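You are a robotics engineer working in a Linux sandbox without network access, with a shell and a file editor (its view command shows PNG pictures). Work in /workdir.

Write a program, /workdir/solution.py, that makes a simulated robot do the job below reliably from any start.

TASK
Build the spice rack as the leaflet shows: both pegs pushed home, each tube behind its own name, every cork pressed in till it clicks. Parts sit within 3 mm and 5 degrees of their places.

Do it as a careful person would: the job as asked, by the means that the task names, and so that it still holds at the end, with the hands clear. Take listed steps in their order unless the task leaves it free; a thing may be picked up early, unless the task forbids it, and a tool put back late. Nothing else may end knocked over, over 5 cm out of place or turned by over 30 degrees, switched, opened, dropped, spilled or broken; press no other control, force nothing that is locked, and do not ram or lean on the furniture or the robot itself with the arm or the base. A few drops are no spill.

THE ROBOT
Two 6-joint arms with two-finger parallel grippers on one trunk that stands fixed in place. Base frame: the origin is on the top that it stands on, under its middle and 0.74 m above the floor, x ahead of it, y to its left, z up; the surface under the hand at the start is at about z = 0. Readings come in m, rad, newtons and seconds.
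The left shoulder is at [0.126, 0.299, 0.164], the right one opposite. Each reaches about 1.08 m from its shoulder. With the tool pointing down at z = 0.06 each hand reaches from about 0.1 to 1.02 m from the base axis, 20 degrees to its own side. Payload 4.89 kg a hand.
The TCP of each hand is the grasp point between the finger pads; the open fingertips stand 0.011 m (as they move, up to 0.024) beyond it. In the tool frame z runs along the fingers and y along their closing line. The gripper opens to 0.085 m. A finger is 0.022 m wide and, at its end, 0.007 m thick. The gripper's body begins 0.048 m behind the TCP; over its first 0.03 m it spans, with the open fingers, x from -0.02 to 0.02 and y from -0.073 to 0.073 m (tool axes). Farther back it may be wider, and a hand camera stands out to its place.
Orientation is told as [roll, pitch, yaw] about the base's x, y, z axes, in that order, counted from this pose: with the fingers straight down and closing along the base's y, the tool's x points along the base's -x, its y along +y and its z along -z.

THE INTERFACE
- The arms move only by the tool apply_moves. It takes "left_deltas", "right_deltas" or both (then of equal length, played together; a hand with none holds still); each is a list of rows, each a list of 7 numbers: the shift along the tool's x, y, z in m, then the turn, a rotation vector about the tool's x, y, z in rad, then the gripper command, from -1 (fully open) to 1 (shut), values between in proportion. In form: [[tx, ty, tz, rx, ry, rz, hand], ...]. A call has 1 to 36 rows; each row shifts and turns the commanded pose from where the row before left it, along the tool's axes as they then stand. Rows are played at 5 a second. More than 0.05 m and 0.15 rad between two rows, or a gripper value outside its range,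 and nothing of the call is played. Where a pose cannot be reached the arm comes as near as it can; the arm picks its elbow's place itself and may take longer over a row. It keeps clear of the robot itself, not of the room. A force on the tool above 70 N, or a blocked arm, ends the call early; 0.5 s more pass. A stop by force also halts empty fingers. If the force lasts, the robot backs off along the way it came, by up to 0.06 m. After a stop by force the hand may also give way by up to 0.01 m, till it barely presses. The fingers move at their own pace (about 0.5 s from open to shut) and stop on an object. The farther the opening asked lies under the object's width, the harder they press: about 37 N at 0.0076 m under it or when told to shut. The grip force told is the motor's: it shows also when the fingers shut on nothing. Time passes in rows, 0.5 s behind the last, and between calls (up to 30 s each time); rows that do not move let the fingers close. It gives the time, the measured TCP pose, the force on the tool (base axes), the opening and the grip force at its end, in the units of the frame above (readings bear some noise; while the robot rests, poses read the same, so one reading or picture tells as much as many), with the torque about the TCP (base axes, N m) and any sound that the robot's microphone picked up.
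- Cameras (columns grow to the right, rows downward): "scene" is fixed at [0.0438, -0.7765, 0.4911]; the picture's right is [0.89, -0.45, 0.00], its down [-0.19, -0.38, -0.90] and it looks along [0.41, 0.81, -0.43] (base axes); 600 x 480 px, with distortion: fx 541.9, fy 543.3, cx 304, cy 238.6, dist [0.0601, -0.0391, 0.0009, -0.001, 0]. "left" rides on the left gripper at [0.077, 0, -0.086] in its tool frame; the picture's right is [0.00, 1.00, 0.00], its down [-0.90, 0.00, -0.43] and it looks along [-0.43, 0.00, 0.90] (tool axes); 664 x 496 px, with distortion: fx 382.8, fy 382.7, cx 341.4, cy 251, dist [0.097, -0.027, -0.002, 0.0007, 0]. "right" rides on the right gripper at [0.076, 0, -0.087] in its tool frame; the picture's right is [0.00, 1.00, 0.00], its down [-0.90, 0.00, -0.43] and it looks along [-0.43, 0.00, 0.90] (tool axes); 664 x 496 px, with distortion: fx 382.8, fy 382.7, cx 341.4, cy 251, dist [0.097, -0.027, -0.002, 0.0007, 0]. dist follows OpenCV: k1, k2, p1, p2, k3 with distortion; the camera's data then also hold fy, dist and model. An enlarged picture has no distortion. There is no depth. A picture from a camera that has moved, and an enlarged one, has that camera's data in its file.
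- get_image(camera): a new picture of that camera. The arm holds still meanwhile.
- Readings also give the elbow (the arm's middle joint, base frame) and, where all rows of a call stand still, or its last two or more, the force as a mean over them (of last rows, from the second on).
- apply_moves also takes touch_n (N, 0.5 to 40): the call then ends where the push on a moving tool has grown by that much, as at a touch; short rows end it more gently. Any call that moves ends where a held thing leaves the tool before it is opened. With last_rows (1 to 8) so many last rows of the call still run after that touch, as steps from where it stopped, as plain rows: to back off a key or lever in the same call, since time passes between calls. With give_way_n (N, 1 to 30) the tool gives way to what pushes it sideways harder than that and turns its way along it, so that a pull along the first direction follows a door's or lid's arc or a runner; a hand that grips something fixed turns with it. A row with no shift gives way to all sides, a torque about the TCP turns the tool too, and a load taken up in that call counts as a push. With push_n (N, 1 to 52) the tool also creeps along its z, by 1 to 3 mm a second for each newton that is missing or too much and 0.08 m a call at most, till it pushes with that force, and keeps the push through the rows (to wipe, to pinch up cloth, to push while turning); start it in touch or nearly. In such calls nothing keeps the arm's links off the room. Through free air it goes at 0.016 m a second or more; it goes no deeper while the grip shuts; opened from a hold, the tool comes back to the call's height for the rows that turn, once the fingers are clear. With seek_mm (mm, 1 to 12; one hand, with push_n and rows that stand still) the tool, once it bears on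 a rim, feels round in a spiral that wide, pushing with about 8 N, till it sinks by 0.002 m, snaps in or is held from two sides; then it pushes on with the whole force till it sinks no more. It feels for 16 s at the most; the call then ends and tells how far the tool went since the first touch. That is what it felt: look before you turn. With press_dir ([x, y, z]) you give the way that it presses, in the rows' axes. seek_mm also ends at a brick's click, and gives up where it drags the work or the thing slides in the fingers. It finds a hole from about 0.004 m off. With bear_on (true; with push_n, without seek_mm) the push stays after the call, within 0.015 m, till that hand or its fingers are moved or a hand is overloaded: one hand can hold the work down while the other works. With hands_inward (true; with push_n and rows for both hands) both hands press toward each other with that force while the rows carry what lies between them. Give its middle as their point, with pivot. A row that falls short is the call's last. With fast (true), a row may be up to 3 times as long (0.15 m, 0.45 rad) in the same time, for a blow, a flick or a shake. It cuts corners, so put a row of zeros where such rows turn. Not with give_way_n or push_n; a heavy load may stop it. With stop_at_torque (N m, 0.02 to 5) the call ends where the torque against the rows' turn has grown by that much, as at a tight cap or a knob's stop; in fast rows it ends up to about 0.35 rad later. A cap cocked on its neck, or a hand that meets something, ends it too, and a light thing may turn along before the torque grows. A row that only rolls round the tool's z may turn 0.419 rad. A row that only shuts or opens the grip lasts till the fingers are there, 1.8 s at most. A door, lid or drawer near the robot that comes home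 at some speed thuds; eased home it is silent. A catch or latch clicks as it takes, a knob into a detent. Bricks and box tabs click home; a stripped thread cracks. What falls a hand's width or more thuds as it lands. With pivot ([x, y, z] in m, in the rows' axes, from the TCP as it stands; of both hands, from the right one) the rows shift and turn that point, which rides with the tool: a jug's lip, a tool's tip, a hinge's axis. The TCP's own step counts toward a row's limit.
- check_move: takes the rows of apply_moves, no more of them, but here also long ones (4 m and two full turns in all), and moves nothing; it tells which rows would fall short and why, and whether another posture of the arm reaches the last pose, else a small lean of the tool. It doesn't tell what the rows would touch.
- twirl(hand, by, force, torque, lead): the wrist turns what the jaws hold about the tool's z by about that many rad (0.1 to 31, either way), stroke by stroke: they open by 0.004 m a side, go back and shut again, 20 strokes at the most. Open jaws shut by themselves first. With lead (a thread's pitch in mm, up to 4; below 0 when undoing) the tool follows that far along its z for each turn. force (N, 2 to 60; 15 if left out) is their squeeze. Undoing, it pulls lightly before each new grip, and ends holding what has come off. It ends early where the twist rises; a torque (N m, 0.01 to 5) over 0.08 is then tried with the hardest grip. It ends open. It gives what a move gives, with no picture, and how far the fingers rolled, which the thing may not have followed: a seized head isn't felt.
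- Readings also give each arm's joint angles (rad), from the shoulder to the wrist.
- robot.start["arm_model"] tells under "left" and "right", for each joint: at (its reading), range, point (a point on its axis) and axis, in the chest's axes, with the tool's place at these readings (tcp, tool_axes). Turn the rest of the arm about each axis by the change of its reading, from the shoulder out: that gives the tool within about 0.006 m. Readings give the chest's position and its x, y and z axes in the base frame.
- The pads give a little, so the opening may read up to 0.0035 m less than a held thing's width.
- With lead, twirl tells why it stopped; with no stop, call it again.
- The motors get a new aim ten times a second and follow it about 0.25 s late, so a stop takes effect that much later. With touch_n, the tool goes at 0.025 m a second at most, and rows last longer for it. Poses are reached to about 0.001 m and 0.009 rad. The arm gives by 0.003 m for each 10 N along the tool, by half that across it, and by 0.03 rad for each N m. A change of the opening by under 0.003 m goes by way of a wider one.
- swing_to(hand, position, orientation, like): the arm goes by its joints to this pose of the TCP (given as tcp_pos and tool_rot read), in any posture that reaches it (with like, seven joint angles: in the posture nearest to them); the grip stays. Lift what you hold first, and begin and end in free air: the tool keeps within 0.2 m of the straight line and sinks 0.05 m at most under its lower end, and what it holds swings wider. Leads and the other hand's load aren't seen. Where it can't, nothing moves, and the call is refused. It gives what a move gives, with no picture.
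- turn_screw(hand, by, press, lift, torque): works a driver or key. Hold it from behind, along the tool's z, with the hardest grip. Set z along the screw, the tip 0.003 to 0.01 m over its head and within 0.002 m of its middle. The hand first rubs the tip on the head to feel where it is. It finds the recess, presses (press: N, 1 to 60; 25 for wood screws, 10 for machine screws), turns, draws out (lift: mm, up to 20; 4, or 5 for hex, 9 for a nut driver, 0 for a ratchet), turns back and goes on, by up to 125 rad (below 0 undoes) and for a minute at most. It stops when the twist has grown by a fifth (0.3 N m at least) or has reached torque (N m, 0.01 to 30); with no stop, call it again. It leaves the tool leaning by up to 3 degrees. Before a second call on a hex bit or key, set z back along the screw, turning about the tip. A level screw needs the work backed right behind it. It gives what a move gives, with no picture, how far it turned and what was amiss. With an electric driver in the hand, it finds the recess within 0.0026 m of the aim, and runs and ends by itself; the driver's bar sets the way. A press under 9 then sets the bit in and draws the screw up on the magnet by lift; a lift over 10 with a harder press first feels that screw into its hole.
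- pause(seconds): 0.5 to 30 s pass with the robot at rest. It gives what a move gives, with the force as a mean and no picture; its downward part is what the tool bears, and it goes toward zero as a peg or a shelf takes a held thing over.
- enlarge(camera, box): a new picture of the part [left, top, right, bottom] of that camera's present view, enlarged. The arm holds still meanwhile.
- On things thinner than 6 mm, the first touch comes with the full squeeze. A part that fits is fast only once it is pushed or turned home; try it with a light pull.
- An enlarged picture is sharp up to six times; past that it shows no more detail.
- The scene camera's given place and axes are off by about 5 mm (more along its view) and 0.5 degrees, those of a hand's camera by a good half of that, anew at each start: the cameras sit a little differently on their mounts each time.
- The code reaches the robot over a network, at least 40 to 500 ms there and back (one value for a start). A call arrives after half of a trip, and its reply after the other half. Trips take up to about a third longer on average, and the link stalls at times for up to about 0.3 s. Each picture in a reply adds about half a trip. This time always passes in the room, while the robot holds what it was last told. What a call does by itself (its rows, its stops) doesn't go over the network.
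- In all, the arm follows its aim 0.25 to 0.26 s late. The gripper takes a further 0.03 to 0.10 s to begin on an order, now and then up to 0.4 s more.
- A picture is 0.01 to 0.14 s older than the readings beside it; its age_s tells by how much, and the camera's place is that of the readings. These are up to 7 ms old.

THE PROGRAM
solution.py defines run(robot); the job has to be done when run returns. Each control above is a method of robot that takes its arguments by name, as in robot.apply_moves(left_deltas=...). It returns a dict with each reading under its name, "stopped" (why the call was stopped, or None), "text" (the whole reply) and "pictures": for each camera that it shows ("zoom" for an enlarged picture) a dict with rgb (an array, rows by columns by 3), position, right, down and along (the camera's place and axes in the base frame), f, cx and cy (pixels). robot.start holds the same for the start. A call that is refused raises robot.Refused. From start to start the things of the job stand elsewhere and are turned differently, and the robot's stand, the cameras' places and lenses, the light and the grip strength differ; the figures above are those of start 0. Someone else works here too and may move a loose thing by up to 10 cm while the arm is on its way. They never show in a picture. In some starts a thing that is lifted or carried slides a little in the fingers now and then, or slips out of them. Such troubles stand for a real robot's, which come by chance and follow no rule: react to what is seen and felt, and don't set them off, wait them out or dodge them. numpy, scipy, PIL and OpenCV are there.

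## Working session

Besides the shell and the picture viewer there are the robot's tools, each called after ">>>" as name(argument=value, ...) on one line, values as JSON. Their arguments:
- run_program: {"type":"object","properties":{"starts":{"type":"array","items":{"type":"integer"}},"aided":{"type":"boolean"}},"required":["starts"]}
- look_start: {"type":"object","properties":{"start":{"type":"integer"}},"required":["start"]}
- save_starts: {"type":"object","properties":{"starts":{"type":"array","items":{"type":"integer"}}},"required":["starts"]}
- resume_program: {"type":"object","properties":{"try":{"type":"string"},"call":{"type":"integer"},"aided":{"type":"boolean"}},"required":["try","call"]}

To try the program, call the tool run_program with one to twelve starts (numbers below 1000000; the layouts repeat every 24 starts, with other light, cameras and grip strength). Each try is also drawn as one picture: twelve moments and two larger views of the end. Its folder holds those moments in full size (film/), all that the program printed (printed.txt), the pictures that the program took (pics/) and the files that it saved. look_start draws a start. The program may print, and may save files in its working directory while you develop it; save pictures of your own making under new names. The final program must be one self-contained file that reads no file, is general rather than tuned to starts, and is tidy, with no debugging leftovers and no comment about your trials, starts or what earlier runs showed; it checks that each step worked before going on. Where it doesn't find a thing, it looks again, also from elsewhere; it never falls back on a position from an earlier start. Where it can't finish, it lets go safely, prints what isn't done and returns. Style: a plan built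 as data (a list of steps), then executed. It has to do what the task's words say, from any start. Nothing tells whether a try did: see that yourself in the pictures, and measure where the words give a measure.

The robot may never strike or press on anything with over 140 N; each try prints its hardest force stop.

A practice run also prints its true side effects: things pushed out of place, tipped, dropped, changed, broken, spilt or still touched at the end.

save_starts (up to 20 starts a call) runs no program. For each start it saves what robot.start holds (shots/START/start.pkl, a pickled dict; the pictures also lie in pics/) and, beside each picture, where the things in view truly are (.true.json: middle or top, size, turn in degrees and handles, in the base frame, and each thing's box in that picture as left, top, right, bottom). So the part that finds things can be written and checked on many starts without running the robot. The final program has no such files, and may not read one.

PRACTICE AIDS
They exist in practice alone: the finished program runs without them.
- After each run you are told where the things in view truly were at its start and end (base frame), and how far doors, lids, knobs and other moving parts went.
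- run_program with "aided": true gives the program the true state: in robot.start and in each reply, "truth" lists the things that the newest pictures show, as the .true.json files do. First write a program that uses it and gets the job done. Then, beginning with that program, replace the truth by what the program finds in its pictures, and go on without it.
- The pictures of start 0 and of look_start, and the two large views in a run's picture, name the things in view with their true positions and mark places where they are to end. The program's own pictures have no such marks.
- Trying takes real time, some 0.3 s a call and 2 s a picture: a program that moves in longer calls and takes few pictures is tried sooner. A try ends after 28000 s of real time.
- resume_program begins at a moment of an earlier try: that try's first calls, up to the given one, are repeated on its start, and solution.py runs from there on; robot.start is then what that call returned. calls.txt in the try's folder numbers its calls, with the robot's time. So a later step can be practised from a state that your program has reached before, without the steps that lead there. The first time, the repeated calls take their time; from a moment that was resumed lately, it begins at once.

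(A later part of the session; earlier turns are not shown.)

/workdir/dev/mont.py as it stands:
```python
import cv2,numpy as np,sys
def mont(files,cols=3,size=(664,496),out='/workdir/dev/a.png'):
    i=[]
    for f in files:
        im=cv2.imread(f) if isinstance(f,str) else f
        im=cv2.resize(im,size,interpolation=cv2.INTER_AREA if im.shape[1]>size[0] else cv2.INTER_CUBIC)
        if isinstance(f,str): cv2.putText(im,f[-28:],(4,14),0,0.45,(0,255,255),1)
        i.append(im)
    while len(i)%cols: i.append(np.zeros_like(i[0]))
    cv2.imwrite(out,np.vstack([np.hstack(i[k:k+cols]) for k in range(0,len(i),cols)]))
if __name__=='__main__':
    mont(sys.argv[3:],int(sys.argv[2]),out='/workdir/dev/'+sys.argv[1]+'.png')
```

```bash
cd /workdir/runs/010_start0; cat printed.txt; python3 ../../dev/mont.py a 3 up0b.png s1a.png s1b.png rail.png s2a.png s2b.png peg2.png s3a.png s3b.png
```

```text
left [0.4001 0.4521 0.35  ] err [ 0.  -1.8 -0.9] [ 2. -2.  0.] F [-0.4, 0.9, 0.1] M [-0.01, -0.01, 0.01] gap 0.085 0.2 t 1.1 None []
left [0.35 0.5  0.35] err [-1.  -2.8 -0.6] [-4. -3. -0.] F [0.8, -0.3, 0.2] M [-0.05, -0.01, 0.0] gap 0.085 0.1 t 2.4 None []
left [0.35 0.5  0.35] err [-0.7 -3.  -0.6] [0. 0. 0.] F [-0.2, -0.3, 0.0] M [0.0, 0.01, -0.01] gap 0.085 0.0 t 3.4 None []
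right [ 0.5602 -0.0332  0.3182] err [ 0.   0.1 -0.1] [0. 0. 0.] F [0.2, -1.3, -0.3] M [-0.01, -0.02, 0.01] gap 0.04 0.1 t 5.7 None []
right [ 0.3178 -0.2034  0.3182] err [-1.7 -1.   1.4] [ 5. -1. -0.] F [0.0, -0.4, 0.5] M [-0.02, 0.0, -0.02] gap 0.04 0.0 t 8.1 None []
right [ 0.3178 -0.2034  0.135 ] err [ 1.2 -0.4 -0.8] [ 2.  6. -0.] F [-0.1, -0.4, 0.6] M [0.01, 0.02, -0.01] gap 0.04 0.0 t 10.0 None []
   aimed [0.2 0.  0.4] 1
right [ 0.3178 -0.2034  0.075 ] err [ 0.4 -0.4  0.2] [ 2.  5. -0.] F [0.0, 0.2, -0.9] M [0.0, -0.02, -0.02] gap 0.04 0.1 t 12.2 None []
   aimed [-0.3  0.  -0.5] 3
right [ 0.3179 -0.203   0.0737] err [-0.5 -0.4  1. ] [ 2.  3. -0.] F [0.6, -0.1, -0.4] M [0.01, 0.04, 0.0] gap 0.0176 36.1 t 17.6 None []
right [ 0.3179 -0.203   0.2337] err [ 0.8  1.9 -0. ] [ 2.  3. -0.] F [-0.3, -0.2, 0.0] M [-0.02, 0.01, -0.03] gap 0.0176 36.8 t 20.0 None []
right [0.298  0.2597 0.2337] err [1.  1.1 2.1] [0. 0. 4.] F [0.5, -0.1, -0.2] M [0.01, 0.0, -0.01] gap 0.0176 36.7 t 25.1 None []
right [0.298  0.2597 0.1035] err [-0.3 -1.3 34.3] [0. 0. 4.] F [1.0, -0.3, 0.2] M [0.02, -0.01, 0.01] gap 0.0176 37.0 t 27.4 None ['right hand out of reach, approached as far as the arm can: row 4 (row 4: the arm would meet the other arm; short by 0.034 m and 0.0 rad)']
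   aimed [-0.4 -1.2 33.3] 3
right [0.2976 0.2585 0.1158] err [ 0.5 -0.4 20.3] [0. 0. 0.] F [0.0, 0.5, -1.5] M [0.01, 0.0, -0.01] gap 0.0176 36.4 t 35.6 None []
depth 61.6
right [0.2976 0.2585 0.1158] err [ 0.5 -0.4 20.3] [0. 0. 0.] F [0.0, 1.4, -0.7] M [0.0, 0.0, 0.01] gap 0.0176 36.4 t 36.7 None ["right hand out of reach, approached as far as the arm can: row 1 (row 1: the arm would meet the robot's body; short by 0.0 m and 0.0 rad)"]
depth 61.6
right [0.2981 0.2581 0.1401] err [ 0.4  1.2 -1.3] [0. 0. 0.] F [-0.8, -0.4, -0.2] M [0.01, -0.01, -0.01] gap 0.0176 36.9 t 39.4 None []
right [0.2981 0.2581 0.1431] err [ 0.4  1.1 -0.1] [0. 0. 0.] F [0.6, -0.3, -0.5] M [0.02, 0.01, 0.0] gap 0.0176 36.6 t 41.4 None []
right [0.2981 0.2581 0.1431] err [ 0.4  1.2 -3.1] [0. 0. 0.] F [-0.3, 0.5, -0.2] M [0.0, -0.01, -0.01] gap 0.0176 36.0 t 42.5 None ["right hand out of reach, approached as far as the arm can: row 1 (row 1: the arm would meet the robot's body; short by 0.0 m and 0.0 rad)"]
right [0.2985 0.2593 0.14  ] err [0. 0. 0.] [0. 0. 0.] F [-0.6, 0.2, -1.0] M [0.0, 0.01, 0.03] gap 0.0402 0.0 t 43.7 None []
right [0.2985 0.2593 0.24  ] err [-2.1 -1.2 -0.2] [0. 0. 0.] F [-0.9, 0.3, 0.1] M [0.0, -0.02, 0.0] gap 0.0402 0.0 t 45.1 None []
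right [0.2985 0.2593 0.24  ] err [-1.9 -1.1 -0.2] [0. 0. 0.] F [-0.1, 0.5, -0.2] M [0.01, 0.0, 0.04] gap 0.0402 0.0 t 46.2 None []
right [ 0.305 -0.389  0.24 ] err [-2.4 -0.2 -1.8] [ 3.  1. -4.] F [0.3, 0.4, -0.1] M [-0.02, 0.01, 0.0] gap 0.0402 0.0 t 52.1 None []
right [ 0.305 -0.389  0.135] err [-1.6 -1.4  0.6] [ 2.  3. -4.] F [0.6, -0.2, 0.6] M [-0.01, 0.05, 0.02] gap 0.0402 0.0 t 53.6 None []
   aimed [ 0.4 -0.1  0.2] 3
right [ 0.305 -0.389  0.075] err [-2.9 -0.4  0.9] [ 2.  3. -4.] F [-1.1, -0.2, 0.0] M [-0.01, -0.01, -0.02] gap 0.0402 0.0 t 57.9 None []
   aimed [-0.3  0.2 -0.6] 3
right [ 0.3072 -0.3889  0.0751] err [-2.8  0.3  0.4] [ 1.  2. -4.] F [-1.1, 0.8, 0.9] M [-0.04, 0.03, 0.0] gap 0.0181 37.4 t 63.4 None []
right [ 0.3072 -0.3889  0.2351] err [-2.8 -0.9 -1.1] [ 1.  2. -4.] F [1.0, 0.2, -0.3] M [-0.01, -0.03, 0.01] gap 0.0181 37.0 t 65.6 None []
right [ 0.3036 -0.0563  0.2351] err [-1.9  1.1 -0.2] [ 5.  2. -0.] F [-0.2, -0.7, -0.2] M [-0.04, -0.01, 0.01] gap 0.0181 36.4 t 69.3 None []
right [ 0.3036 -0.0563  0.1034] err [-1.3  0.1  1.2] [ 3.  2. -0.] F [0.4, -0.7, 0.2] M [0.01, 0.0, -0.02] gap 0.0181 36.3 t 71.0 None []
   aimed [-0.1  0.7  0.2] 3
right [ 0.3041 -0.0561  0.0821] err [-0.8  0.4  3.3] [ 0.  0. -0.] F [0.2, -0.1, 1.1] M [0.01, -0.04, -0.02] gap 0.0181 36.4 t 79.5 stopped in row 11 (right hand): the force on the tool changed by as much as was asked; the commanded pose now lies on the row's line, as far along as the tool got ["stopped in row 11 (right hand): the force on the tool changed by as much as was asked; the commanded pose now lies on the row's line, as far along as the tool got"]
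depth 11.00000000000001
right [ 0.3033 -0.0557  0.0854] err [ 0.1  0.2 -0.1] [-2. -0. -0.] F [-2.8, -2.5, 18.7] M [-0.19, 0.22, 0.01] gap 0.0181 37.6 t 81.3 None []
depth 10.900000000000007
right [ 0.3034 -0.0555  0.0893] err [ 0.2  0.1 -4.1] [-1. -3. -1.] F [0.8, -2.9, 9.2] M [-0.13, 0.01, 0.02] gap 0.0181 36.6 t 84.1 None []
right [ 0.3034 -0.0555  0.0923] err [-0.4 -0.6 -6.9] [ 4. -7. -1.] F [2.3, 0.7, 1.3] M [0.08, -0.14, 0.01] gap 0.0181 37.1 t 86.1 None []
right [ 0.3034 -0.0555  0.0923] err [ 0.  -0.5 -7.1] [ 3. -2.  1.] F [-1.9, 0.5, 19.6] M [-0.06, 0.1, 0.01] gap 0.0181 36.8 t 88.9 None []
right [ 0.3034 -0.056   0.0852] err [-0.1 -0.1 -0.1] [-1. -0. -0.] F [0.0, 0.5, -0.8] M [0.05, -0.01, 0.03] gap 0.0401 0.0 t 90.6 None []
right [ 0.3034 -0.056   0.1852] err [-3.1 -0.3 -5.7] [ 0. -2. -2.] F [0.1, -0.7, -0.4] M [0.01, 0.01, 0.0] gap 0.0401 0.0 t 92.0 None []
right [ 0.3034 -0.056   0.1852] err [-3.  -0.2 -6. ] [-1. -0. -2.] F [0.0, -0.1, -0.3] M [0.03, 0.01, 0.02] gap 0.0648 0.2 t 93.3 None []
right [ 0.3034 -0.056   0.22  ] err [-2.3  1.1 -6.5] [-1. -0. -2.] F [-0.7, -0.2, 0.0] M [0.0, -0.01, 0.02] gap 0.0648 0.0 t 94.4 None []
right [0.3805 0.0858 0.22  ] err [ 0.7  0.4 -7.5] [-2.  2. -7.] F [0.4, 0.4, 0.6] M [0.0, -0.01, -0.02] gap 0.0648 0.0 t 97.6 None []
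right [0.3805 0.0858 0.0535] err [-1.2 -0.9 -6.9] [ 0.  0. -3.] F [-0.3, 0.5, 0.0] M [0.05, 0.0, 0.03] gap 0.0648 0.0 t 99.5 None []
   aimed [-0.5  0.   0.8] 3
right [0.3805 0.0858 0.0235] err [-0.7  0.  -5.7] [ 0.  0. -3.] F [-1.9, -0.8, 6.2] M [0.12, 0.05, 0.01] gap 0.0653 0.6 t 104.7 None []
   aimed [ 0.5 -0.8 -0.3] 3
right [0.3811 0.0857 0.0296] err [-0.4 -0.6 -6.3] [ 0.  0. -3.] F [0.4, -0.6, 1.1] M [0.08, -0.03, 0.02] gap 0.044 37.0 t 110.6 None []
right [0.3811 0.0857 0.1596] err [-1.  -1.  -4.9] [ 0.  0. -3.] F [-0.2, 1.0, -1.3] M [0.01, -0.04, -0.02] gap 0.044 37.1 t 112.9 None []
right [0.3008 0.1017 0.1532] err [ 0.5  1.  -6.5] [-2. -4. -7.] F [0.5, 0.1, -1.4] M [0.0, 0.01, 0.04] gap 0.044 36.9 t 114.8 None []
right [0.3008 0.1017 0.1382] err [ 1.5  0.2 -7.1] [-3. -2. -7.] F [-0.8, 0.2, -0.6] M [-0.03, 0.0, -0.04] gap 0.044 36.4 t 115.9 None []
   aimed [ 0.1  0.2 -0.3] 2
right [0.3    0.102  0.1026] err [ 0.5  0.4 -3. ] [ 2. -2. -5.] F [0.3, -0.3, 1.3] M [0.04, 0.03, 0.07] gap 0.044 36.3 t 124.0 stopped in row 22 (right hand): the force on the tool changed by as much as was asked; the commanded pose now lies on the row's line, as far along as the tool got ["stopped in row 22 (right hand): the force on the tool changed by as much as was asked; the commanded pose now lies on the row's line, as far along as the tool got"]
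depth 76.39999999999999
right [0.3005 0.1024 0.0996] err [ 0.  -0.5 -0.4] [0. 0. 0.] F [0.0, -5.6, 19.1] M [-0.08, 0.17, 0.04] gap 0.044 36.5 t 125.8 None []
depth 76.0
right [0.3005 0.1019 0.0992] err [0. 0. 0.] [-4. -0. -0.] F [0.6, -0.3, 0.1] M [-0.01, -0.01, 0.01] gap 0.06 0.0 t 127.5 None []
right [0.3005 0.1019 0.1992] err [-0.8  0.  -5.8] [-2. -0. -0.] F [0.1, 0.5, -0.9] M [0.02, 0.0, 0.04] gap 0.06 0.1 t 128.9 None []
right [0.3005 0.1019 0.1992] err [-0.7 -0.2 -5.9] [-4. -0. -0.] F [-0.5, 0.0, 0.0] M [0.03, 0.02, 0.0] gap 0.035 0.0 t 130.7 None []
right [0.3005 0.1019 0.22  ] err [-0.3  1.5 -7.2] [-2. -0. -0.] F [-0.2, 0.2, -0.9] M [0.03, 0.0, -0.03] gap 0.035 0.1 t 131.7 None []
right [ 0.4368 -0.0536  0.22  ] err [-0.2  0.3 -7.3] [-2.  9.  5.] F [-0.6, -0.2, -1.0] M [0.0, 0.0, 0.0] gap 0.035 0.2 t 134.5 None []
right [ 0.4368 -0.0536  0.056 ] err [ 0.6 -1.  -8.7] [-3.  8.  2.] F [-0.9, 0.1, -0.2] M [0.01, -0.01, -0.01] gap 0.035 0.0 t 136.4 None []
   aimed [-0.  -0.   0.4] 3
right [ 0.4368 -0.0536  0.026 ] err [ 0.4  0.9 -3.2] [-2.  4.  1.] F [-3.8, 0.5, 16.5] M [-0.11, 0.03, -0.01] gap 0.0359 2.4 t 141.5 None []
   aimed [-0.3 -0.3 -0.8] 3
right [ 0.4373 -0.0544  0.0345] err [-0.8  0.5 -9.4] [-3.  4.  2.] F [0.1, -0.2, -0.1] M [-0.03, -0.02, -0.02] gap 0.0162 36.6 t 147.1 None []
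right [ 0.4373 -0.0544  0.1645] err [-0.   0.6 -9.4] [-3.  4.  2.] F [0.1, 0.0, -0.3] M [-0.01, -0.02, -0.02] gap 0.0162 36.8 t 149.3 None []
right [ 0.4373 -0.0544  0.22  ] err [ 0.7  2.3 -8.8] [-5.  5.  2.] F [-1.6, 0.1, -0.1] M [0.01, 0.0, -0.01] gap 0.0162 36.2 t 151.0 None []
right [ 0.2326 -0.0575  0.22  ] err [-2.1  0.5 -9.2] [-3.  7.  6.] F [0.4, 0.0, -0.2] M [0.02, 0.02, -0.01] gap 0.0162 36.8 t 153.0 None []
right [ 0.2326 -0.0575  0.1117] err [ 1.1 -0.2 -5.7] [-5. -4.  3.] F [-2.4, -1.4, 6.8] M [-0.05, -0.27, -0.08] gap 0.0162 35.9 t 154.5 None []
   aimed [-0.2 -0.5 -0.1] 3
right [ 0.2365 -0.0575  0.1193] err [-0.1  0.1 -7.6] [-3.  7.  6.] F [0.1, 0.1, -0.4] M [-0.02, 0.04, 0.02] gap 0.0162 36.4 t 161.3 None []
right [ 0.2405 -0.0574  0.1193] err [-0.6 -0.3 -6.8] [-3.  7.  6.] F [-0.6, -0.4, 0.6] M [0.03, -0.01, 0.0] gap 0.0162 37.1 t 162.9 None []
right [ 0.2445 -0.0573  0.1193] err [-0.7  0.6 -6.9] [-3.  7.  6.] F [-1.2, 0.0, 1.2] M [0.02, 0.02, 0.0] gap 0.0162 36.3 t 164.6 None []
right [ 0.2485 -0.0573  0.1193] err [-1.   0.2 -6.5] [-3.  7.  6.] F [-2.3, 0.0, 1.0] M [0.01, 0.02, 0.02] gap 0.0162 37.0 t 166.2 None []
right [ 0.2525 -0.0572  0.1193] err [-1.6  0.1 -7.1] [-3. 11.  6.] F [-5.7, 0.0, 1.9] M [0.02, 0.07, 0.03] gap 0.0162 36.8 t 168.0 None []
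right [ 0.2565 -0.0571  0.1193] err [-4.   0.5 -5.9] [-4. 14.  6.] F [-2.5, -0.6, 1.0] M [-0.05, 0.02, 0.0] gap 0.0162 37.0 t 169.5 stopped in row 3 (right hand): the force on the tool changed by as much as was asked; the commanded pose now lies on the row's line, as far along as the tool got ["stopped in row 3 (right hand): the force on the tool changed by as much as was asked; the commanded pose now lies on the row's line, as far along as the tool got"]
right [ 0.2565 -0.0565  0.1134] err [-2.8 -0.3  0.2] [ 1.  3. -0.] F [-2.8, 0.1, 0.8] M [-0.02, 0.07, 0.02] gap 0.0162 36.8 t 171.1 stopped in row 3 (right hand): the force on the tool changed by as much as was asked; the commanded pose now lies on the row's line, as far along as the tool got ["stopped in row 3 (right hand): the force on the tool changed by as much as was asked; the commanded pose now lies on the row's line, as far along as the tool got"]
right [ 0.2577 -0.0567  0.1136] err [-3.   0.1  0.8] [-2.  6.  1.] F [-1.8, -0.1, 1.1] M [-0.02, 0.03, -0.01] gap 0.0162 36.9 t 172.6 stopped in row 3 (right hand): the force on the tool changed by as much as was asked; the commanded pose now lies on the row's line, as far along as the tool got ["stopped in row 3 (right hand): the force on the tool changed by as much as was asked; the commanded pose now lies on the row's line, as far along as the tool got"]
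right [ 0.2587 -0.0565  0.1144] err [-2.5 -0.1  0.4] [-0.  7. -0.] F [-3.5, -0.2, 1.2] M [0.06, 0.07, 0.03] gap 0.0162 36.6 t 174.2 stopped in row 4 (right hand): the force on the tool changed by as much as was asked; the commanded pose now lies on the row's line, as far along as the tool got ["stopped in row 4 (right hand): the force on the tool changed by as much as was asked; the commanded pose now lies on the row's line, as far along as the tool got"]
```

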